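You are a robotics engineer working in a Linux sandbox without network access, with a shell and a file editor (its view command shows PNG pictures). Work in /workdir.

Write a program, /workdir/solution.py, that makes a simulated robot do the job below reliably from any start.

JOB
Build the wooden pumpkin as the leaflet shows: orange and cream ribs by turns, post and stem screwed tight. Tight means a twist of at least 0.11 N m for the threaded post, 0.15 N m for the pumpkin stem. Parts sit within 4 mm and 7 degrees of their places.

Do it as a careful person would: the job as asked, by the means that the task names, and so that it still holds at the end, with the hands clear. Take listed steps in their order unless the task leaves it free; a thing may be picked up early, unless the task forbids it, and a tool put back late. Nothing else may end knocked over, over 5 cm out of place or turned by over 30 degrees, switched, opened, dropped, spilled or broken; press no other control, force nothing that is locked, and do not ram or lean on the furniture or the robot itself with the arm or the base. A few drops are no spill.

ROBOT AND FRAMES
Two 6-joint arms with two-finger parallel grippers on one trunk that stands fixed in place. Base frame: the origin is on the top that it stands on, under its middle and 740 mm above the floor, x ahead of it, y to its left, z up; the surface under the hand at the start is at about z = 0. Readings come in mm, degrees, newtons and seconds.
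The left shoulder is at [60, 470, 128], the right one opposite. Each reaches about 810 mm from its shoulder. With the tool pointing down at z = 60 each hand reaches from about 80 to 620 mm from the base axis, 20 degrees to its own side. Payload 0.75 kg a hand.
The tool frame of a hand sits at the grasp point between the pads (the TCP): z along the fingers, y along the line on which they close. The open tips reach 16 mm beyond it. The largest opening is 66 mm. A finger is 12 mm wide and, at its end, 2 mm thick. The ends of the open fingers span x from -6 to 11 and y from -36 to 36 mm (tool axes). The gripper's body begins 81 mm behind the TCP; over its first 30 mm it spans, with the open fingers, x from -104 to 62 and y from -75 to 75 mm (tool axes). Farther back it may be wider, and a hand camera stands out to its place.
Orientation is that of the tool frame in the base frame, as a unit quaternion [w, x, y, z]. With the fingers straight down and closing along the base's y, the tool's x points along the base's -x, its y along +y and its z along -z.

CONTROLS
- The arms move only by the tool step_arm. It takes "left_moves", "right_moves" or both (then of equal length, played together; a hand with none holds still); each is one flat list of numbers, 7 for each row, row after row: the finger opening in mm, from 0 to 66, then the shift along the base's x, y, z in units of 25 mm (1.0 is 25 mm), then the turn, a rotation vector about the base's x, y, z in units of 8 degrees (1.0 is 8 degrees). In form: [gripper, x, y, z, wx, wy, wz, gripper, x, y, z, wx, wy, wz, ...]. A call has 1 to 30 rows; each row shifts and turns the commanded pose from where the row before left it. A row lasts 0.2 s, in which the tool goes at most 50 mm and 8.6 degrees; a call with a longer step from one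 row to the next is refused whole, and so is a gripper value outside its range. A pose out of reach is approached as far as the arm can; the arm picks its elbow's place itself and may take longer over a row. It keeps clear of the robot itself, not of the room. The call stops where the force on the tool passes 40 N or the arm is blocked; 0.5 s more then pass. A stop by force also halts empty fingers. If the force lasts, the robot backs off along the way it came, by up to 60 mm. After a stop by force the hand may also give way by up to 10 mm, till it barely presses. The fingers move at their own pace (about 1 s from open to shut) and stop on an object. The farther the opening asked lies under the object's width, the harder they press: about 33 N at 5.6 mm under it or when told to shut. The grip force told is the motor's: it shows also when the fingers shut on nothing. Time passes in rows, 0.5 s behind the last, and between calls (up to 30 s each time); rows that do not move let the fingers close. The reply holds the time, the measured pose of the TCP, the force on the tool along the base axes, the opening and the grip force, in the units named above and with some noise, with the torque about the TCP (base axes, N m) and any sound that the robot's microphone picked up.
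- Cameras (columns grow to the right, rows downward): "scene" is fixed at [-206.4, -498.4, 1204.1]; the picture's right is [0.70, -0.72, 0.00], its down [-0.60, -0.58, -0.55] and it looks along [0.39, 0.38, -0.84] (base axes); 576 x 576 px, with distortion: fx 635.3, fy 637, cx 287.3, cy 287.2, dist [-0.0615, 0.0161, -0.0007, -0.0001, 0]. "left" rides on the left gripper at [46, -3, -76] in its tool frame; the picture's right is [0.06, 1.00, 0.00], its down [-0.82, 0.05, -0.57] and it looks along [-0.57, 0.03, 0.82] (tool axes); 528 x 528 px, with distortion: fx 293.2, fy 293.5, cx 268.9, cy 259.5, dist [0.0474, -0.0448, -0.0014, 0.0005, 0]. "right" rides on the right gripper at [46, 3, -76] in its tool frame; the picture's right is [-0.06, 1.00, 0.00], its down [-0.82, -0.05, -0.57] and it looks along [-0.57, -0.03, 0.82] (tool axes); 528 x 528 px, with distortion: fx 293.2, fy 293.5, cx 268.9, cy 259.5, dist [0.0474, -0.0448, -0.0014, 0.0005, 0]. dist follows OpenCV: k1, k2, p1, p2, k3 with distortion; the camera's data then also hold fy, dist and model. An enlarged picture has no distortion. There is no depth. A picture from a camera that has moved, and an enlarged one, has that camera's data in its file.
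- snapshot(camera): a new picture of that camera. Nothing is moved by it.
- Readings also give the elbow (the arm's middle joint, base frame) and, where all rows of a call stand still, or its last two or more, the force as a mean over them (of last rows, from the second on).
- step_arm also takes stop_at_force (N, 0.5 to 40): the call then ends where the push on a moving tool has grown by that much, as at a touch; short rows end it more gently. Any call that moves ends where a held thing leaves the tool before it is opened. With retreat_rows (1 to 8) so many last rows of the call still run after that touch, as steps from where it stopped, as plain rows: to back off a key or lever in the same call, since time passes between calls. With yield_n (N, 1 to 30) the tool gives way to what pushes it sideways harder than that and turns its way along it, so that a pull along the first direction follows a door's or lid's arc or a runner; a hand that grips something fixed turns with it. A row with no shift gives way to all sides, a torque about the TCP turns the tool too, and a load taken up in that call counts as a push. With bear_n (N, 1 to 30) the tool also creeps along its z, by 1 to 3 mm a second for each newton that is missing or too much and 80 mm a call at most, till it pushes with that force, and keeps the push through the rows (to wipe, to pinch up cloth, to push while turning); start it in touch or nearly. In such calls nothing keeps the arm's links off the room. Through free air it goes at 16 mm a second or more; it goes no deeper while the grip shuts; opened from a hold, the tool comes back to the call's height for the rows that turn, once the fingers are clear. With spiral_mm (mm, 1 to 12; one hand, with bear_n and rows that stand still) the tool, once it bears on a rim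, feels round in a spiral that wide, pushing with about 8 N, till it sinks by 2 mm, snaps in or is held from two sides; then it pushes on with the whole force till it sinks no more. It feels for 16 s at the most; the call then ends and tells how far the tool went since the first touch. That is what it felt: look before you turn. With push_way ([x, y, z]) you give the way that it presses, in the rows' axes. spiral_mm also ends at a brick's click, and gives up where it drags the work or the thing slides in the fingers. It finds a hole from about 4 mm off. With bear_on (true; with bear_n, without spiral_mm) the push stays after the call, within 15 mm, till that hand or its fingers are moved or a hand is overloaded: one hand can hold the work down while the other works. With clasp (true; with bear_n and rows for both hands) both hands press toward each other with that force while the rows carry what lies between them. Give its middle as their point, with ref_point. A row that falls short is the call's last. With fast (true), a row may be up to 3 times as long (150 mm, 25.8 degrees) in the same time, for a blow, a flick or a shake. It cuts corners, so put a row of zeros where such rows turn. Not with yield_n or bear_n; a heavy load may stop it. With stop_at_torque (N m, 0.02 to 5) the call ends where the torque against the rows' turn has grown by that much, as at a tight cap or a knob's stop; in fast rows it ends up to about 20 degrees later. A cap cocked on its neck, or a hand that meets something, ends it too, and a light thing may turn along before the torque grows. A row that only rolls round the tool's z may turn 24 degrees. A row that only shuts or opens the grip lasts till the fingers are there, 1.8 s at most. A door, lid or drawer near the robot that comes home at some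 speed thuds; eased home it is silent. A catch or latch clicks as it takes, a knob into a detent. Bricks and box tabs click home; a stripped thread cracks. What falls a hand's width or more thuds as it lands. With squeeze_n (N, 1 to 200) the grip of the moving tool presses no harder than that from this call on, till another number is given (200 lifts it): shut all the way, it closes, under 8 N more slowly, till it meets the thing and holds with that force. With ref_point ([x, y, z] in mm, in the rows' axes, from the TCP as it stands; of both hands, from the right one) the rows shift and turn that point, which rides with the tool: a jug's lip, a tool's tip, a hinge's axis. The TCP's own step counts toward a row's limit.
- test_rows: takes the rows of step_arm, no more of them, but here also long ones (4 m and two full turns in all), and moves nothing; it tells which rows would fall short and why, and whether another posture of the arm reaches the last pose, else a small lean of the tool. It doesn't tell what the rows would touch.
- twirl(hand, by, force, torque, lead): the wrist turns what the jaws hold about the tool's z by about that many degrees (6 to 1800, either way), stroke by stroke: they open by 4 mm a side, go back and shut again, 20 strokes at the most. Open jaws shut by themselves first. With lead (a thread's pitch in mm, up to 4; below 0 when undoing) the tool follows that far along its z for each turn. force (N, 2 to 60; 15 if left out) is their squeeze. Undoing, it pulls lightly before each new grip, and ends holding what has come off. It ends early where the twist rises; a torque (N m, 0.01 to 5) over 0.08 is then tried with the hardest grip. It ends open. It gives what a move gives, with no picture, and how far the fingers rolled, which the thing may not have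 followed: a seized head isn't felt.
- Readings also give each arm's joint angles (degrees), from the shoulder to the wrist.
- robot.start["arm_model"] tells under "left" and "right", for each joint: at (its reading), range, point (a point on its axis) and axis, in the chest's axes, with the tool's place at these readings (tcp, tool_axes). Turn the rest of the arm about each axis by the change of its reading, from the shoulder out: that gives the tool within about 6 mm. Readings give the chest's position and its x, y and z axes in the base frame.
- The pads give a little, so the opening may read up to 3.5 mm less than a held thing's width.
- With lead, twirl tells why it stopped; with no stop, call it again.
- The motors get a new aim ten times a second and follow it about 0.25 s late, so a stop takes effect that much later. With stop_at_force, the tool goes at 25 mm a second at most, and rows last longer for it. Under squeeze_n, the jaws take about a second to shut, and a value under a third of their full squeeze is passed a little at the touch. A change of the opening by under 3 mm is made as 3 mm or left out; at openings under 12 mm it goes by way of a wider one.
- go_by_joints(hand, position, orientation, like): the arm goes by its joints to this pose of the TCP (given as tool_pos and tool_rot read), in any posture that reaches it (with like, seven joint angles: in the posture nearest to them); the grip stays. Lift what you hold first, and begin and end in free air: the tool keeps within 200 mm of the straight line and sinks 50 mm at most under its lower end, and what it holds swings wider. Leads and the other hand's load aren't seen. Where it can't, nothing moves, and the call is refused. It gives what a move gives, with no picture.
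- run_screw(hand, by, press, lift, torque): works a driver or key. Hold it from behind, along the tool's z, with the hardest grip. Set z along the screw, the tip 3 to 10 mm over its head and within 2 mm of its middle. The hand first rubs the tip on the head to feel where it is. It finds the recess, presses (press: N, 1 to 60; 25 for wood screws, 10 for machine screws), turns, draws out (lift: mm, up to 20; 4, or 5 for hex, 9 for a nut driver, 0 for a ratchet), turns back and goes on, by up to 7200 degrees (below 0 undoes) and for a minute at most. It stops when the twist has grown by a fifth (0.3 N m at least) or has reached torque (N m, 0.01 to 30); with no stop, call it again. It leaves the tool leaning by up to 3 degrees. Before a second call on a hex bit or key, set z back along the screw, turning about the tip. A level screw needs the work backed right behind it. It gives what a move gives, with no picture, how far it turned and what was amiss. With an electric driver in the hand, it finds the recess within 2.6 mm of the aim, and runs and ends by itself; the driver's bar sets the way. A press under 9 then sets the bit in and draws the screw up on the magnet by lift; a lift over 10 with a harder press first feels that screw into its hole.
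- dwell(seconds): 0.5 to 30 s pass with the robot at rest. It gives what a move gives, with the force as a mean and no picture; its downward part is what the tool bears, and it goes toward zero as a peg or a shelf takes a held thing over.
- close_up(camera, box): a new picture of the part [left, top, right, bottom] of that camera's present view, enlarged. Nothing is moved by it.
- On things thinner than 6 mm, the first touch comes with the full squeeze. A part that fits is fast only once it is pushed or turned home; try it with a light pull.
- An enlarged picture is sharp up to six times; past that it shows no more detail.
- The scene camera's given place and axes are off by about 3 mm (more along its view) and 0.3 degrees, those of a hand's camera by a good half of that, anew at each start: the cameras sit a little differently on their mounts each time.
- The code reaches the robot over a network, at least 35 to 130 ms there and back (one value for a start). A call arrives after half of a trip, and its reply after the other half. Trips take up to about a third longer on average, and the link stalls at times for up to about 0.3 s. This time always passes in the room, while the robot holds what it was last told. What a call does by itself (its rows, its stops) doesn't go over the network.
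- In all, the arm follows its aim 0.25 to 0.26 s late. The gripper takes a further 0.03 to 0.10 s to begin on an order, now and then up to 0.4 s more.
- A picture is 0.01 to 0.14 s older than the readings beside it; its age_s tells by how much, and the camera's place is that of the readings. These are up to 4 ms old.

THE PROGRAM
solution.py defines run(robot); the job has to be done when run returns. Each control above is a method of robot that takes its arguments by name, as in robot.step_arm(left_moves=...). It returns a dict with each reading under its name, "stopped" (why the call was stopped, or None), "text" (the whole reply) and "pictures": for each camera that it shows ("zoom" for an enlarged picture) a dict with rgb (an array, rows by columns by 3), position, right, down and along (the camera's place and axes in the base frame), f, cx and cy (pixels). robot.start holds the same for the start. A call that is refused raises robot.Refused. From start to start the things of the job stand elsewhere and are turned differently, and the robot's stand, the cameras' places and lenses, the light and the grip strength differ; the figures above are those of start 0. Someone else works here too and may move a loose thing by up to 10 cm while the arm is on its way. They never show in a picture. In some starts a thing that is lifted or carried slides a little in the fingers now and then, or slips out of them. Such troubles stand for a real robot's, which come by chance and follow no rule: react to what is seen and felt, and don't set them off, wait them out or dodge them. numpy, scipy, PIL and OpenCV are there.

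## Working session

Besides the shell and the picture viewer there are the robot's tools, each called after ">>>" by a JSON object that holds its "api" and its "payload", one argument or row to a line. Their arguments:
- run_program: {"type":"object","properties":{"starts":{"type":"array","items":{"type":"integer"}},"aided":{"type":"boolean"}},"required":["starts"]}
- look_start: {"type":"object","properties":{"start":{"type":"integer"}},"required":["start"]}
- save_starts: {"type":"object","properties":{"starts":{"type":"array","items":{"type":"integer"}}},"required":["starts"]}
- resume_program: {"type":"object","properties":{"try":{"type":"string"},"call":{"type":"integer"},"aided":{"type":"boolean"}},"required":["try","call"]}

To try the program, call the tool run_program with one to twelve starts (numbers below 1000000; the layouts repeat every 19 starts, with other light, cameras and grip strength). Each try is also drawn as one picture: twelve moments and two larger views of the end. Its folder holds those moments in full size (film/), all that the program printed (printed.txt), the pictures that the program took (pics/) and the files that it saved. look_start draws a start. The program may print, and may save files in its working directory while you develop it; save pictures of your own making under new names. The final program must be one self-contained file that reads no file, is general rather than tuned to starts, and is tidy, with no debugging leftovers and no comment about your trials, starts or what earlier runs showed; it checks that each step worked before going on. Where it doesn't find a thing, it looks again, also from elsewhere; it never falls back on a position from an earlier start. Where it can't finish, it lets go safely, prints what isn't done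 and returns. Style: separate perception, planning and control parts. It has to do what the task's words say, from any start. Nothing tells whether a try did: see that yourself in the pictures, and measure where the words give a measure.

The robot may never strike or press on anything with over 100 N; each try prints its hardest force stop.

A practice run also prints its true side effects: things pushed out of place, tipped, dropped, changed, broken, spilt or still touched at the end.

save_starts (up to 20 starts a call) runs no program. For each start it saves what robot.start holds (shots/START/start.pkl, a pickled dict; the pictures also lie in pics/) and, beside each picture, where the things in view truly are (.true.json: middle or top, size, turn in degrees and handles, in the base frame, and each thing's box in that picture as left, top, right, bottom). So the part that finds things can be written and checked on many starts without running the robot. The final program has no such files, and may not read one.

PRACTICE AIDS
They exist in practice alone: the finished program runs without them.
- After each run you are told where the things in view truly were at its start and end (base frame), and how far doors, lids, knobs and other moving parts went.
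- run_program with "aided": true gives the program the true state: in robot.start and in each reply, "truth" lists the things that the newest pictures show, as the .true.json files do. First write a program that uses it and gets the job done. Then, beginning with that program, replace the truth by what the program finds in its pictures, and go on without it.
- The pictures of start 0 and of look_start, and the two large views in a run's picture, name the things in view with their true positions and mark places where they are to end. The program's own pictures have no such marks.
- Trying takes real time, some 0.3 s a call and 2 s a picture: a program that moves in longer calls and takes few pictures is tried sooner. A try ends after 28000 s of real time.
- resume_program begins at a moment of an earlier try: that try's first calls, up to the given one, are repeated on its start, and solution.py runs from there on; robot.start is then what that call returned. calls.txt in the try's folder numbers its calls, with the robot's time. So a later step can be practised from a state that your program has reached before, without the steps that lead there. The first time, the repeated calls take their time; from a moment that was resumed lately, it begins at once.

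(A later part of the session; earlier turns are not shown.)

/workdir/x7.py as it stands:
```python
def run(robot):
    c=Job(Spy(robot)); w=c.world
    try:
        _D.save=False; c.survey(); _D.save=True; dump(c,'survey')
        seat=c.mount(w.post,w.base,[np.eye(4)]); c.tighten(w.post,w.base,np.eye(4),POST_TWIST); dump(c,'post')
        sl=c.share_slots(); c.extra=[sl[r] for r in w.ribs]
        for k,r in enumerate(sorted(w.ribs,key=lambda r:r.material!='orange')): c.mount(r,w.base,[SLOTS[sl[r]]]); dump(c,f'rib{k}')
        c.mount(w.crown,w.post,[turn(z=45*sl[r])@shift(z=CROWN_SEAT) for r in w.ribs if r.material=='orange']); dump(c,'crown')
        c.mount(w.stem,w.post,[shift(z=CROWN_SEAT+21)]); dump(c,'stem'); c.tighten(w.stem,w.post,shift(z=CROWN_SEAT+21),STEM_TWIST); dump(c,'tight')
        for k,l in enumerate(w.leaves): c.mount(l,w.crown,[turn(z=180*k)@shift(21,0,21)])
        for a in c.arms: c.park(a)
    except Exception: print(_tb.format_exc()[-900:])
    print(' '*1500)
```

```bash
cd /workdir; ls; wc -l src/*.py dbg.py x7.py; cat src/a_math.py src/b_shapes.py src/c_kit.py
```

```text
a10.py
a9.py
ba.py
dbg.py
dev.py
e1.py
e2.py
e3.py
m.png
m1.py
m10.py
m11.py
m12.py
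m13.py
m14.py
m15.py
m16.py
m17.py
m18.py
m19.py
m2.py
m20.py
m21.py
m22.py
m23.py
m24.py
m25.py
m3.py
m4.py
m5.py
m6.py
m7.py
m8.py
m9.py
mk.sh
mont.py
old
p1.py
p2.py
pics
plot.py
runs
shots
solution.py
src
start0
tr.py
v
vlib.py
vs.py
x1.py
x2.py
x3.py
x4.py
x5.py
x6.py
x7.py
x8.py
xlib.py
    87 src/a_math.py
   155 src/b_shapes.py
    42 src/c_kit.py
   285 src/d_vision.py
   109 src/e_search.py
   120 src/f_world.py
   117 src/g_kinematics.py
   186 src/h_planning.py
   223 src/i_control.py
   177 src/j_eyes.py
   105 src/k_cell.py
   185 src/l_hands.py
    38 src/m_job.py
    99 dbg.py
    13 x7.py
  1941 total
import itertools
from collections import namedtuple

import cv2
import numpy as np
from scipy.ndimage import minimum_filter1d
from scipy.optimize import least_squares, linear_sum_assignment
from scipy.spatial.transform import Rotation

# =====================================================================================
# Rigid motions. A pose is a 4 x 4 matrix; lengths are in mm, angles in degrees.
# =====================================================================================

DEG = np.pi / 180
UP = np.array([0.0, 0.0, 1.0])
TWIST_UNITS = np.array([1, 1, 1, DEG, DEG, DEG])


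def pose(rotation=np.eye(3), place=(0, 0, 0)):
    result = np.eye(4)
    result[:3, :3] = rotation
    result[:3, 3] = place
    return result


def shift(x=0.0, y=0.0, z=0.0):
    return pose(place=(x, y, z))


def turn(x=0.0, y=0.0, z=0.0):
    """The turn by a rotation vector."""
    return pose(cv2.Rodrigues(np.array([x, y, z], float) * DEG)[0])


def from_twist(twist):
    return shift(*twist[:3]) @ turn(*twist[3:])


def to_twist(motion):
    return np.r_[motion[:3, 3], Rotation.from_matrix(motion[:3, :3]).as_rotvec() / DEG]


def inverse(motion):
    return pose(motion[:3, :3].T, -motion[:3, :3].T @ motion[:3, 3])


def carry(motion, points):
    return np.asarray(points, float) @ motion[:3, :3].T + motion[:3, 3]


def unit(vectors):
    vectors = np.asarray(vectors, float)
    return vectors / (np.linalg.norm(vectors, axis=-1, keepdims=True) + 1e-12)


def length(vectors):
    return np.linalg.norm(vectors, axis=-1)


def squared_up(matrix):
    """The rotation nearest to a matrix of rounded axes."""
    u, _, vt = np.linalg.svd(matrix)
    return u @ vt


def bearing(vector):
    return np.arctan2(vector[1], vector[0]) / DEG


def wrap(angle, period=360.0):
    return (angle + period / 2) % period - period / 2


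def angle_between(a, b):
    return np.arccos(np.clip(unit(a) @ unit(b), -1, 1)) / DEG


def tilt(motion):
    return angle_between(motion[:3, 2], UP)


def upright(motion, height=None):
    """The same pose stood upright, and at this height if one is given."""
    x, y, z = motion[:3, 3]
    return shift(x, y, z if height is None else height) @ turn(z=bearing(motion[:3, 0]))


# =====================================================================================
# Shapes of the kit's parts
# =====================================================================================

class Section:
    """A flat outline with the signed distance to it (negative inside)."""
    MARGIN = 45.0

    def __init__(self, outline):
        outline = np.asarray(outline, float)
        self.step = max(0.25, np.ptp(outline, axis=0).max() / 600)
        self.low = outline.min(0) - self.MARGIN
        self.high = outline.max(0) + self.MARGIN
        columns, rows = np.ceil((self.high - self.low) / self.step).astype(int) + 1
        inside = np.zeros((rows, columns), np.uint8)
        cv2.fillPoly(inside, [np.round((outline - self.low) / self.step * 16).astype(np.int32)], 1, shift=4)
        self.field = self.step * (cv2.distanceTransform(1 - inside, cv2.DIST_L2, 5)
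                                  - cv2.distanceTransform(inside, cv2.DIST_L2, 5) + inside)

    def distance(self, a, b):
        ca, cb = np.clip(a, self.low[0], self.high[0]), np.clip(b, self.low[1], self.high[1])
        rows = np.rint((cb - self.low[1]) / self.step).astype(int)
        columns = np.rint((ca - self.low[0]) / self.step).astype(int)
        near, beyond = self.field[rows, columns], np.hypot(a - ca, b - cb)
        return np.where(beyond > 0, np.maximum(beyond + self.MARGIN, np.hypot(near, beyond)), near)


def along_outline(outline, spacing, closed=True):
    """Points spread along an anticlockwise outline, with its direction and outward normal there."""
    outline = np.asarray(outline, float)
    points, directions = [], []
    for start, end in zip(outline if closed else outline[:-1], np.roll(outline, -1, 0)):
        count = max(1, round(length(end - start) / spacing))
        points += [start + (end - start) * (k + 0.5) / count for k in range(count)]
        directions += [unit(end - start)] * count
    directions = np.array(directions)
    return np.array(points), directions, np.c_[directions[:, 1], -directions[:, 0]]


class Shape:
    """A solid as points on its edges. Each has a direction, the normals of two faces and a kind."""
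    SMOOTH, SHARP, HOLE, OPENING = range(4)

    def __init__(self):
        self.points, self.directions, self.normal_a, self.normal_b = (np.zeros((0, 3)) for _ in range(4))
        self.kinds = np.zeros(0, int)
        self.skin = np.zeros((0, 3))
        self.facets = []

    def add_edges(self, points, directions, normal_a, normal_b, kind):
        for name, values in (("points", points), ("directions", directions),
                             ("normal_a", normal_a), ("normal_b", normal_b)):
            setattr(self, name, np.r_[getattr(self, name), np.broadcast_to(values, points.shape)])
        self.kinds = np.r_[self.kinds, np.full(len(points), kind)]

    def add_hole(self, outline, height, place=np.eye(4), spacing=2.0, kind=HOLE):
        """The rim of a dark hole, or of an opening that light may show through, in a face that looks up."""
        points, directions, normals = along_outline(outline, spacing)
        raised = [np.c_[values, np.zeros(len(values))] for values in (points, directions, normals)]
        rotation = place[:3, :3].T
        self.add_edges(carry(place, raised[0] + height * UP), raised[1] @ rotation, UP, raised[2] @ rotation, kind)
        return self

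    def finish(self, corners):
        self.low, self.high = corners.min(0), corners.max(0)
        self.middle = (self.low + self.high) / 2
        self.radius = length(corners - self.middle).max()


class Prism(Shape):
    """An anticlockwise outline drawn out from `near` to `far`; `axes` are its two axes and the third one."""

    def __init__(self, outline, near, far, axes=np.eye(3), spacing=3.0):
        super().__init__()
        outline = np.asarray(outline, float)
        self.section, self.axes, self.near, self.far = Section(outline), np.asarray(axes, float), near, far

        def place(flat, depth=0.0):
            return np.c_[flat, np.broadcast_to(depth, len(flat))] @ self.axes

        points, directions, normals = along_outline(outline, spacing)
        for depth, side in ((near, -1), (far, 1)):
            self.add_edges(place(points, depth), place(directions), side * self.axes[2], place(normals), self.SHARP)
        sides = unit(np.roll(outline, -1, 0) - outline)
        outward = np.c_[sides[:, 1], -sides[:, 0]]
        for part in np.arange(0.5, 2 * round((far - near) / 2 / spacing + 0.49)):
            depth = near + (far - near) * part / (2 * round((far - near) / 2 / spacing + 0.49))
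            self.add_edges(place(outline, depth), self.axes[2], place(outward), place(np.roll(outward, 1, 0)),
                           self.SMOOTH)
        front, back = place(outline, near), place(outline, far)
        self.facets = [front[None], back[None], np.stack([front, np.roll(front, -1, 0), np.roll(back, -1, 0), back], 1)]
        grid = np.mgrid[tuple(slice(a, b, spacing) for a, b in zip(outline.min(0), outline.max(0)))].reshape(2, -1).T
        self.skin = place(grid[self.section.distance(*grid.T) < -1.5], (near + far) / 2)
        self.finish(np.r_[front, back])

    def distance(self, points):
        a, b, c = np.moveaxis(points @ self.axes.T, -1, 0)
        flat, deep = self.section.distance(a, b), np.maximum(self.near - c, c - self.far)
        return np.where((flat > 0) & (deep > 0), np.hypot(flat, deep), np.maximum(flat, deep))


class Lathe(Shape):
    """A profile of (radius, height) points, from the bottom to the top, turned about z."""

    def __init__(self, profile, spacing=3.0, sides=48):
        super().__init__()
        profile = np.asarray(profile, float)
        self.section = Section(np.r_[profile, profile[::-1] * [-1, 1]])

        def spin(flat, angles):
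            flat = np.atleast_2d(flat)[:, None]
            return np.stack(np.broadcast_arrays(flat[..., 0] * np.cos(angles), flat[..., 0] * np.sin(angles),
                                                flat[..., 1]), -1).reshape(-1, 3)

        angles = np.arange(sides) * 2 * np.pi / sides
        points, directions, normals = along_outline(profile, spacing, closed=False)
        self.add_edges(spin(points, angles), spin(directions, angles), spin(normals, angles - np.pi / sides),
                       spin(normals, angles + np.pi / sides), self.SMOOTH)
        ways = unit(np.diff(profile, axis=0))
        outward = np.r_[[[0, -1]], np.c_[ways[:, 1], -ways[:, 0]], [[0, 1]]]
        for corner, below, above in zip(profile, outward, outward[1:]):
            count = max(16, round(2 * np.pi * corner[0] / spacing))
            ring = np.arange(count) * 2 * np.pi / count
            self.add_edges(spin(corner, ring), spin([1, 0], ring + np.pi / 2), spin(below, ring), spin(above, ring),
                           self.SHARP if below @ above < 0.5 else self.SMOOTH)
        rings = spin(profile, angles[::2]).reshape(len(profile), -1, 3)
        beside = np.roll(rings, -1, 1)
        self.facets = [rings, np.stack([rings[:-1], beside[:-1], beside[1:], rings[1:]], 2).reshape(-1, 4, 3)]
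        self.skin = spin(points * [0.6, 1], angles[::8])
        self.finish(rings.reshape(-1, 3))

    def distance(self, points):
        return self.section.distance(np.hypot(points[..., 0], points[..., 1]), points[..., 2])


def rectangle(x0, x1, y0, y1):
    return np.array([(x0, y0), (x1, y0), (x1, y1), (x0, y1)], float)


def circle(radius, corners=24):
    angles = np.arange(corners) * 2 * np.pi / corners
    return radius * np.c_[np.cos(angles), np.sin(angles)]


def rounded_block(size_x, size_y, height, corner=8.0):
    arcs = [np.sign(arc[1]) * [size_x / 2 - corner, size_y / 2 - corner] + arc
            for arc in (np.roll(circle(corner, 12), -3 * k, 0)[:4] for k in range(4))]
    return Prism(np.concatenate(arcs), 0, height, spacing=5.0)


def plate(outline, spacing):
    """A 6 mm thick part that stands in its own xz plane."""
    return Prism(outline, -3, 3, axes=[(1, 0, 0), (0, 0, 1), (0, -1, 0)], spacing=spacing)


# =====================================================================================
# The kit. Ribs and leaves have their origin on the tenon's shoulder and x pointing outward,
# the base has its origin in the middle of its top, and all else in the middle of its foot.
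# =====================================================================================

BASE_TOP, SLOT_RADIUS, STUD_HEIGHT = 24.0, 70.0, 14.0
POST_WOOD, POST_HEIGHT = 126.0, 150.0
CROWN_SEAT, CROWN_HEIGHT, LEAF_RADIUS = 118.0, 21.0, 21.0
RIB_TENON, LEAF_TENON = 16.0, 12.0
HOLDER_TOP, HOLDER_PITCH, POST_FOOT = 22.0, 44.0, 6.0
THREAD_TRAVEL, LEAFLET_HEIGHT = 5.5, 240.0
POST_TWIST, STEM_TWIST = 0.11, 0.15

BASE = Lathe([(97.4, -BASE_TOP + 1), (97.4, 0)], spacing=5.0)
for _slot in range(8):
    BASE.add_hole(rectangle(SLOT_RADIUS - 14.3, SLOT_RADIUS + 14.3, -3.3, 3.3), 0, turn(z=45 * _slot))
STUD = Lathe([(3.9, 0), (3.9, STUD_HEIGHT - 1), (2.9, STUD_HEIGHT)], spacing=1.5, sides=24)
POST = Lathe([(10, 0), (10, 23), (8.7, 28), (10, 33), (10, 88), (8.7, 93), (10, 98), (10, POST_WOOD)], spacing=2.0)
POST_STUD = Lathe([(3.9, POST_WOOD), (3.9, POST_HEIGHT - 1), (2.9, POST_HEIGHT)], spacing=1.5, sides=24)
CROWN = Lathe([(27.5, 0), (28.9, 1.4), (28.9, CROWN_HEIGHT - 1.2), (27.7, CROWN_HEIGHT)], spacing=2.0)
CROWN.add_hole(circle(4.6), CROWN_HEIGHT, kind=Shape.OPENING)
for _slot in range(2):
    CROWN.add_hole(rectangle(LEAF_RADIUS - 4.9, LEAF_RADIUS + 4.9, -3.3, 3.3), CROWN_HEIGHT,
                   turn(z=180 * _slot), spacing=1.0, kind=Shape.OPENING)
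STEM = Lathe([(12.2, 0), (12.2, 11), (10.3, 28), (7.8, 44)], spacing=1.5)
RIB = plate([
    (13, -15.6), (13.9, -14.7), (13.9, 0.2), (22.1, 6), (29.1, 13.4), (34.6, 22.1), (38.7, 31.6), (41.4, 41.3),
    (42.7, 51.5), (42.9, 61.8), (41.9, 72.1), (39.7, 82), (36.1, 91.6), (31.3, 100.4), (25, 108.3), (17.9, 115),
    (9.5, 120.6), (0, 125), (-10, 127.5), (-20.3, 127.8), (-30, 124.4), (-36.6, 115.8), (-46.9, 115.8),
    (-46.9, 123.2), (-49, 125.8), (-56, 125.8), (-56, 100.4), (-35, 102.8), (-25.2, 103.5), (-14.5, 103),
    (-4.5, 100), (3.8, 93.8), (10.1, 85.1), (14.3, 75.2), (16.4, 64.9), (16.6, 54.1), (15.3, 43.4), (12.4, 32.8),
    (7.9, 22.8), (2.1, 13.6), (-5.1, 5.9), (-13.9, -0.3), (-13.9, -14.7), (-13, -15.6)], spacing=2.5)
LEAF = plate([
    (3.5, -12), (4.5, -11), (4.5, 0), (6.6, 0), (15.1, 13.8), (18.3, 10.7), (21.6, 1.4), (26.2, 9.8), (25.8, 14.6),
    (35.7, 10.4), (37.6, 13.8), (49.2, 15.3), (41.4, 20.8), (41.2, 24.6), (32.1, 27.6), (43.6, 32.9), (41.2, 36),
    (45.6, 47.1), (34.1, 44.1), (31.3, 47.2), (24.7, 37.1), (22.9, 45.4), (19.4, 46), (14.5, 55.2), (11.3, 43.3),
    (7.7, 41.8), (10.9, 31.4), (6.1, 32.4), (-2.3, 28.9), (6.1, 24.6), (8.7, 21), (-3.9, 7.5), (-5.6, 0),
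    (-4.5, 0), (-4.5, -11), (-3.5, -12)], spacing=1.5)
LONG_RACK, SHORT_RACK = rounded_block(100, 220, HOLDER_TOP), rounded_block(100, 180, HOLDER_TOP)
LEAF_BLOCK = rounded_block(60, 90, HOLDER_TOP)
```

```bash
cd /workdir; cat src/d_vision.py src/e_search.py
```

```text
# =====================================================================================
# Perception: pictures, and fitting shapes to their edges
# =====================================================================================

class Frame:
    """A pose that rides on a parent frame."""

    def __init__(self, local, parent=None):
        self.local, self.parent = local, parent

    def world(self):
        return self.local if self.parent is None else self.parent.world() @ self.local

    def put(self, place):
        self.local = place if self.parent is None else inverse(self.parent.world()) @ place

    def attach(self, parent):
        place, self.parent = self.world(), parent
        self.put(place)

    def chain(self):
        return [self] + ([] if self.parent is None else self.parent.chain())


class Body:
    """A shape of one material on a frame."""

    def __init__(self, shape, frame, material=None):
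        self.shape, self.frame, self.material = shape, frame, material

    def world(self):
        return self.frame.world()


def picture_pose(picture):
    return pose(squared_up(np.c_[picture["right"], picture["down"], picture["along"]]), picture["position"])


def sample(image, pixels):
    """The values of an image at any array of pixels."""
    count = pixels.size // 2
    grid = np.zeros((count // 64 + 1, 64, 2), np.float32)
    grid.reshape(-1, 2)[:count] = pixels.reshape(-1, 2)
    values = cv2.remap(image, grid, None, cv2.INTER_LINEAR, borderMode=cv2.BORDER_REPLICATE)
    return values.reshape(-1, *image.shape[2:])[:count].reshape(pixels.shape[:-1] + image.shape[2:])


class View:
    """One picture, its lens, and the frame of the camera that took it."""
    GREY = np.array([0.13, -0.06])
    COLOURS = {"table": (0, 0, 0), "paper": (0.35, 0.14, -0.09), "pine": (0, 0.31, -0.36), "cream": (0, 0.25, -0.29),
               "walnut": (-0.35, 0.41, -0.35), "bark": (-0.5, 0.34, -0.42), "orange": (-0.4, 0.69, -0.71),
               "green": (-0.45, 0.03, -0.49)}

    def __init__(self, picture, frame, table_colour=None):
        self.rgb, self.frame = picture["rgb"], frame
        self.size = np.array(self.rgb.shape[1::-1])
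        self.focal = np.array([picture["f"], picture.get("fy", picture["f"])], float)
        self.centre = np.array([picture["cx"], picture["cy"]], float)
        self.distortion = np.array(picture.get("dist", np.zeros(5)), float)
        logs = np.log(cv2.GaussianBlur(self.rgb.astype(np.float32), (0, 0), 0.6) + 10)
        red, green, blue = np.moveaxis(logs, -1, 0)
        self.features = np.dstack([0.35 * red + 0.5 * green + 0.15 * blue, red - green, blue - green])
        self.table_colour = self.find_table_colour() if table_colour is None else table_colour
        self.masks = {}

    def find_table_colour(self):
        """Lightness, redness and blueness of the table top, against which all colours are judged."""
        pixels = self.project(np.mgrid[60:560:10, -560:560:10, 0:1].reshape(3, -1).T)
        colours = sample(self.features, pixels[self.contains(pixels)])
        coolness = colours[:, 2] - colours[:, 1]
        return np.median(colours[coolness >= np.percentile(coolness, 90) - 0.08], 0)

    def mask(self, material):
        """How much each pixel looks like this material, from 0 to 1."""
        if material not in self.masks:
            colour = np.array(self.COLOURS[material])
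            hue, depth = unit(colour[1:] - self.GREY), length(colour[1:] - self.GREY)
            scales = np.array([[1 / 0.45, 0, 0], [0, *hue / (0.025 + 0.17 * depth)],
                               [0, *hue[::-1] * [-1, 1] / (0.027 + 0.05 * depth)]], np.float32)
            apart = (((self.features - (self.table_colour + colour).astype(np.float32)) @ scales.T) ** 2).sum(-1)
            self.masks[material] = 1 / (1 + (apart / 5) ** 3)
        return self.masks[material]

    def eye(self):
        return self.frame.world()[:3, 3]

    def project(self, points, own=np.eye(4)):
        """The pixels of points given in the pose `own`."""
        seen = carry(inverse(self.frame.world()) @ own, points)
        flat = np.clip(seen[..., :2] / np.maximum(seen[..., 2:], 1e-3), -20, 20)
        if self.distortion.any():
            k1, k2, p1, p2, _ = self.distortion
            x, y = flat[..., 0], flat[..., 1]
            r2 = np.minimum(x * x + y * y, 1.7)
            flat = flat * (1 + r2 * (k1 + k2 * r2))[..., None] + np.stack(
                [2 * p1 * x * y + p2 * (r2 + 2 * x * x), p1 * (r2 + 2 * y * y) + 2 * p2 * x * y], -1)
        return flat * self.focal + self.centre

    def contains(self, pixels, border=3):
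        return ((pixels >= border) & (pixels <= self.size - 1 - border)).all(-1)

    def scale(self, point):
        """Pixels to the millimetre at a point."""
        return self.focal[0] / max(carry(inverse(self.frame.world()), point)[2], 1.0)

    def covered(self, bodies=(), balls=()):
        """Which pixels show one of these bodies or balls (x, y, z, radius)."""
        result = np.zeros(self.rgb.shape[:2], np.uint8)
        ahead = inverse(self.frame.world())
        for body in bodies:
            if carry(ahead @ body.world(), body.shape.middle)[2] > body.shape.radius / 2:
                for facet in itertools.chain(*(self.project(group, body.world()) for group in body.shape.facets)):
                    cv2.fillPoly(result, [np.round(facet).astype(np.int32)], 1)
        for *middle, radius in balls:
            if carry(ahead, middle)[2] > 1.2 * radius:
                cv2.circle(result, np.round(self.project(middle)).astype(int), round(radius * self.scale(middle)), 1, -1)
        return result > 0


class Blockers:
    """The bodies, and the balls (x, y, z, radius) of the arms, that may stand in a camera's way."""

    def __init__(self, bodies=(), balls=np.zeros((0, 4))):
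        self.bodies, self.balls = bodies, balls

    def hide(self, points, eye, owner=None, margin=1.0):
        balls = self.balls[length(self.balls[:, :3] - eye) > self.balls[:, 3] + 4]
        middles, rays = balls[:, :3] - eye, points - eye
        along = np.clip(unit(rays) @ middles.T, 0, length(rays)[:, None])
        apart = (middles ** 2).sum(1) + along * (along - 2 * unit(rays) @ middles.T)
        result = (apart < (balls[:, 3] + margin) ** 2).any(1)
        for body in self.bodies:
            shape, into = body.shape, inverse(body.world())
            grow = -0.6 if body is owner else margin
            starts = carry(into, points)
            ways = carry(into, eye) - starts
            ways = np.where(np.abs(ways) < 1e-6, 1e-6, ways)
            one, other = (shape.low - grow - starts) / ways, (shape.high + grow - starts) / ways
            enter = np.maximum(np.minimum(one, other).max(1), (0 if body is owner else 4 * margin) / length(ways))
            leave = np.minimum(np.maximum(one, other).min(1), 1)
            crossing = np.flatnonzero((enter < leave) & ~result)
            if len(crossing):
                steps = enter[crossing, None] + (leave - enter)[crossing, None] * np.linspace(0.02, 0.98, 24)
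                inside = shape.distance(starts[crossing, None] + steps[..., None] * ways[crossing, None]) < grow
                result[crossing] = inside.any(1)
        return result


def edges_seen(shape, eye):
    """The edge points that face an eye, given in the shape's frame; the ways out across them; the outer ones."""
    toward = unit(eye - shape.points)
    facing_a, facing_b = (shape.normal_a * toward).sum(1), (shape.normal_b * toward).sum(1)
    rim = shape.kinds >= Shape.HOLE
    outer = ~rim & ((facing_a > 0) != (facing_b > 0))
    crease = (shape.kinds == Shape.SHARP) & (np.minimum(facing_a, facing_b) > 0.2)
    index = np.flatnonzero((outer | crease | (rim & (facing_a > 0.15)))
                           & (np.abs((shape.directions * toward).sum(1)) < 0.97))
    outward = shape.normal_b[index] + shape.normal_a[index] * ~rim[index, None]
    across = unit(np.cross(shape.directions[index], toward[index]))
    return index, across * np.where((across * outward).sum(1) < 0, -1, 1)[:, None], outer[index]


class Contour:
    """The edge points of a body that one view should show, and where the picture has them."""
    STEP = 0.5

    def __init__(self, body, view, blockers):
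        self.body, self.view = body, view
        shape, own = body.shape, body.world()
        index, across, outer = edges_seen(shape, carry(inverse(own), view.eye()))
        lifted = shape.points[index] + 1.5 * (shape.kinds[index, None] >= Shape.HOLE) * UP
        shown = view.contains(view.project(shape.points[index], own))
        shown[shown] = ~blockers.hide(carry(own, lifted[shown]), view.eye(), owner=body)
        self.index, self.across, self.outer = index[shown], across[shown], outer[shown]
        self.points, self.directions = shape.points[self.index], shape.directions[self.index]
        self.dark, self.rim = shape.kinds[self.index] == Shape.HOLE, shape.kinds[self.index] >= Shape.HOLE
        self.scale = view.scale(carry(own, shape.middle))

    def match(self, millimetres):
        """Look across each edge point, this far to either side, for the edge in the picture."""
        view, own = self.view, self.body.world()
        self.reach = reach = np.clip(millimetres * self.scale, 2, 40)
        pixels = view.project(self.points, own)
        ways = unit(view.project(self.points + 0.2 * self.directions, own) - pixels)
        normals = np.c_[ways[:, 1], -ways[:, 0]]
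        normals *= np.sign(((view.project(self.points + 0.2 * self.across, own) - pixels) * normals).sum(1))[:, None]
        offsets = np.arange(-np.ceil(reach) - 2.5, np.ceil(reach) + 2.6, self.STEP)
        lines = pixels[:, None] + offsets[:, None] * normals[:, None]
        profile = sum(sample(view.features, lines + side * ways[:, None]) for side in (-1.2, 0, 1.2)) / 3
        step = profile[:, 7:-3] - profile[:, 3:-7]
        contrast = np.where(self.dark[:, None], np.maximum(step[..., 0], 0), length(step * [1.0, 2.5, 1.5]))
        score = contrast / (contrast + 0.15)
        if self.body.material:
            likeness = sample(view.mask(self.body.material), lines)
            inside, outside = likeness[:, 1:-9], likeness[:, 9:-1]
            score *= np.where(self.rim[:, None], 0.4 + 0.6 * outside,
                              (0.3 + 0.7 * inside) * np.where(self.outer[:, None], 1 - 0.3 * outside, 0.7))
        offsets = offsets[5:-5]
        peak = np.zeros(contrast.shape, bool)
        peak[:, 1:-1] = (contrast[:, 1:-1] >= contrast[:, :-2]) & (contrast[:, 1:-1] > contrast[:, 2:])
        score *= peak & (contrast > 0.05)
        rows, best = np.arange(len(pixels)), np.argmax(score * np.exp(-0.7 * (offsets / reach) ** 2), 1)
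        left, middle, right = (contrast[rows, np.clip(best + k, 0, len(offsets) - 1)] for k in (-1, 0, 1))
        nudge = np.clip(0.5 * (left - right) / np.minimum(left - 2 * middle + right, -1e-6), -0.5, 0.5)
        self.normals, self.strength = normals, score[rows, best]
        self.found = pixels + normals * (offsets[best] + self.STEP * nudge)[:, None]

    def misses(self):
        return ((self.found - self.view.project(self.points, self.body.world())) * self.normals).sum(1)

    def hits(self):
        return (np.abs(self.misses()) < max(1.3, 0.5 * self.scale)) & (self.strength > 0.12)

    def slopes(self, frames):
        """How the edge points move across their edges, in pixels, as each of the frames shifts and turns."""
        camera, places = self.view.frame.world(), carry(self.body.world(), self.points)
        seen = carry(inverse(camera), places)
        scaled = self.normals * self.view.focal / seen[:, 2:]
        pull = np.c_[scaled, -(scaled * seen[:, :2]).sum(1) / seen[:, 2]] @ camera[:3, :3].T
        result = np.zeros((len(places), len(frames), 6))
        for k, frame in enumerate(frames):
            sign = (frame in self.body.frame.chain()) - (frame in self.view.frame.chain())
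            if sign:
                own = frame.world()
                result[:, k] = sign * TWIST_UNITS * np.c_[pull @ own[:3, :3],
                                                          np.cross(places - own[:3, 3], pull) @ own[:3, :3]]
        return result.reshape(len(places), -1)


class Fit:
    """Moves frames till the bodies' edges lie on the edges in all the views.

    `slacks` tells for each frame that may move how far off it may be, in mm and degrees of its own axes.
    `reach` is how many mm off the edges may be at first.
    """

    def __init__(self, views, bodies, slacks, blockers, reach=6.0):
        self.frames, self.starts = list(slacks), [frame.local for frame in slacks]
        self.changes = np.zeros((len(slacks), 6))
        self.prior = 1 / np.maximum(np.concatenate(list(slacks.values())), 1e-3) ** 2
        reaches = [0.8, 0.8]
        while reaches[0] < reach:
            reaches.insert(0, 1.5 * reaches[0])
        for count, reach in enumerate(reaches):
            if count % 3 == 0:
                contours = [Contour(body, view, blockers) for view in views for body in bodies]
                self.contours = [contour for contour in contours if len(contour.points)]
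            for contour in self.contours:
                contour.match(reach)
            for share in (1.5, 1.0, 0.7):
                self._improve(share)

    def _improve(self, share):
        matrix, vector = np.diag(self.prior), -self.prior * self.changes.ravel()
        for contour in self.contours:
            misses, slopes, limit = contour.misses(), contour.slopes(self.frames), share * contour.reach
            weights = 2 * contour.strength * np.maximum(1 - (misses / limit) ** 2, 0) ** 2 / max(1.0, limit / 2) ** 2
            matrix += slopes.T @ (weights[:, None] * slopes)
            vector += slopes.T @ (weights * misses)
        self.information = matrix
        self.changes += np.linalg.solve(matrix, vector).reshape(-1, 6)
        for frame, start, change in zip(self.frames, self.starts, self.changes):
            frame.local = start @ from_twist(change)

    def undo(self):
        for frame, start in zip(self.frames, self.starts):
            frame.local = start

    def doubt(self, body, point, other):
        """How unsure the level offset is between a point of one body and another body, in mm."""
        place, slopes = carry(body.world(), point), []
        for frame in self.frames:
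            sign, own = (frame in body.frame.chain()) - (frame in other.frame.chain()), frame.world()
            slopes.append(sign * TWIST_UNITS * np.c_[own[:3, :3], np.cross(own[:3, :3].T, place - own[:3, 3]).T])
        level = np.concatenate(slopes, 1)[:2]
        return np.sqrt(np.linalg.eigvalsh(level @ np.linalg.solve(self.information, level.T)).max())

    def support(self, body, view=None, rims=False):
        """The share of a body's outline, or of its holes' rims, that lies on an edge; few points count less."""
        hits = np.concatenate([np.zeros(8)] + [c.hits()[c.rim if rims else c.outer] for c in self.contours
                                               if c.body is body and view in (None, c.view)])
        return hits.mean()


# =====================================================================================
# Perception: searching a picture for a thing by its colour and outline
# =====================================================================================

def first(items):
    return items[0]


def thinned(values, most):
    return values[np.linspace(0, len(values) - 1, min(most, len(values))).astype(int)]


class Search:
    """Rates poses of a frame by whether its bodies' colours show inside their outlines and not just outside."""

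    def __init__(self, view, frame, bodies, unseen=None, taken=None):
        """`unseen` marks the pixels that an arm may cover, `taken` those that other things account for."""
        self.view, self.bodies = view, bodies
        self.offsets = [inverse(frame.world()) @ body.world() for body in bodies]
        self.unseen = np.zeros(view.rgb.shape[:2], np.float32) if unseen is None else unseen.astype(np.float32)
        self.masks = {body.material: view.mask(body.material) * (1 if taken is None else ~taken) for body in bodies}

    def rate(self, places, blur):
        """Scores, up to 1, for poses that all look much the same from the camera; `blur` is their spacing."""
        view, typical, scores, weights = self.view, places[len(places) // 2], [], []
        for body, offset in zip(self.bodies, self.offsets):
            shape, own = body.shape, typical @ offset
            index, across, outer = edges_seen(shape, carry(inverse(own), view.eye()))
            edge, across = thinned(shape.points[index[outer]], 40), thinned(across[outer], 40)
            margin = max(blur, 1.5 / view.scale(carry(own, shape.middle)))
            inside = np.r_[edge - min(margin, (shape.high - shape.low).min() / 2) * across, thinned(shape.skin, 20)]
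            points = carry(offset, np.r_[inside, edge + 1.3 * margin * across])
            pixels = view.project(points @ np.swapaxes(places[:, :3, :3], 1, 2) + places[:, None, :3, 3])
            likeness = sample(self.masks[body.material], pixels)
            counts = view.contains(pixels, 0) * np.maximum(1 - sample(self.unseen, pixels), likeness)
            means = [(likeness * counts)[:, part].sum(1) / (0.75 * counts[:, part].sum(1) + 0.25 * count)
                     for part, count in ((slice(len(inside)), len(inside)), (slice(len(inside), None), len(edge) + 1))]
            scores.append(means[0] * (1 - means[1]))
            weights.append(np.sqrt(shape.radius))
        return np.average(scores, 0, weights)

    def on_ground(self, rests, spots, step, turn_step):
        """The best score and pose among the poses `rests`, `turn_step` apart, moved to the `spots`, `step` apart."""
        view, body, found = self.view, self.bodies[0], []
        middle = carry(rests[0] @ self.offsets[0], body.shape.middle)
        width = int(np.clip(1.2 * body.shape.radius * view.scale(spots.mean(0)), 3, 99))
        pixels = view.project(spots + middle * UP)
        likely = sample(cv2.blur(self.masks[body.material], (width, width)), pixels) > 0.08
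        spots = spots[likely & view.contains(pixels, -width)]
        tiles = np.round(spots[:, :2] / (0.3 * view.eye()[2]))
        for tile in np.unique(tiles, axis=0):
            near = spots[(tiles == tile).all(1)]
            for rest in rests:
                places = np.repeat(rest[None], len(near), 0)
                places[:, :3, 3] += near
                scores = self.rate(places, 0.6 * step)
                found.append((scores.max(), places[scores.argmax()]))
        steps = [step / 2, step / 2, 0, 0, 0, turn_step / 2]
        found = [self.polish(place, steps, pose(place[:3, :3].T))
                 for _, place in sorted(found, key=first, reverse=True)[:5]]
        return max(found, key=first, default=(0.0, rests[0]))

    def polish(self, place, steps, pivot=np.eye(4), rounds=3):
        """Improve a pose by ever smaller `steps` along and about the axes of `pivot`, a pose in its own frame."""
        steps = np.array(steps, float)
        twists = np.array(list(itertools.product(*((-1, 0, 1) if step else (0,) for step in steps))))
        for _ in range(rounds):
            moves = np.array([pivot @ from_twist(twist * steps) @ inverse(pivot) for twist in twists])
            for _ in range(4):
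                scores = self.rate(place @ moves, 0.7 * steps[:3].max())
                if scores.max() <= scores[len(moves) // 2]:
                    break
                place = place @ moves[scores.argmax()]
            steps /= 2
        return scores.max(), place


def ground_spots(middle, half_sizes, step):
    xs, ys = (np.arange(-(half // step), half // step + 1) * step + at for at, half in zip(middle, half_sizes))
    return np.stack(np.broadcast_arrays(xs[:, None], ys, 0.0), -1).reshape(-1, 3)


def slot_bearing(view, place, radius, height, count):
    """The turn about z that puts the x axis of `place` on one of `count` evenly spread holes."""
    angles = np.arange(0, 360, 1.0)
    ring = np.c_[np.cos(angles * DEG), np.sin(angles * DEG), 0 * angles]
    pixels = view.project(np.array([ring * radius * part + height * UP for part in (0.88, 1, 1.12)]), place)
    colours = sample(view.features, pixels)
    around = np.median([np.roll(colours, round(by / radius), 1) for by in np.linspace(-700, 700, 9)], 0)
    odd = np.minimum(length(colours - around), 0.6) * view.contains(pixels)
    folded = odd.mean(0).reshape(count, -1).mean(0)
    return float(np.argmax(sum(np.roll(folded, by) for by in range(-int(160 / radius), int(160 / radius) + 1))))


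def find_leaflet(view, unseen):
    """The outline of all the ground that the leaflet covers in this view, if it shows."""
    step = 5.0
    spots = ground_spots((550, 0), (200, 500), step)
    pixels = view.project(spots)
    light = view.features[..., 0] > view.table_colour[0] + 0.1
    paper = (sample(view.mask("paper") * (light & ~unseen), pixels) > 0.5) & view.contains(pixels)
    paper = paper.reshape(len(np.unique(spots[:, 0])), -1).astype(np.uint8)
    count, labels, sizes, _ = cv2.connectedComponentsWithStats(cv2.morphologyEx(paper, cv2.MORPH_OPEN, np.ones((4, 4))))
    large = [k for k in range(1, count) if sizes[k, cv2.CC_STAT_AREA] * step ** 2 > 3000]
    if not large:
        return None
    return cv2.convexHull(spots[np.isin(labels, large).ravel(), :2].astype(np.float32))[:, 0].astype(float)
```

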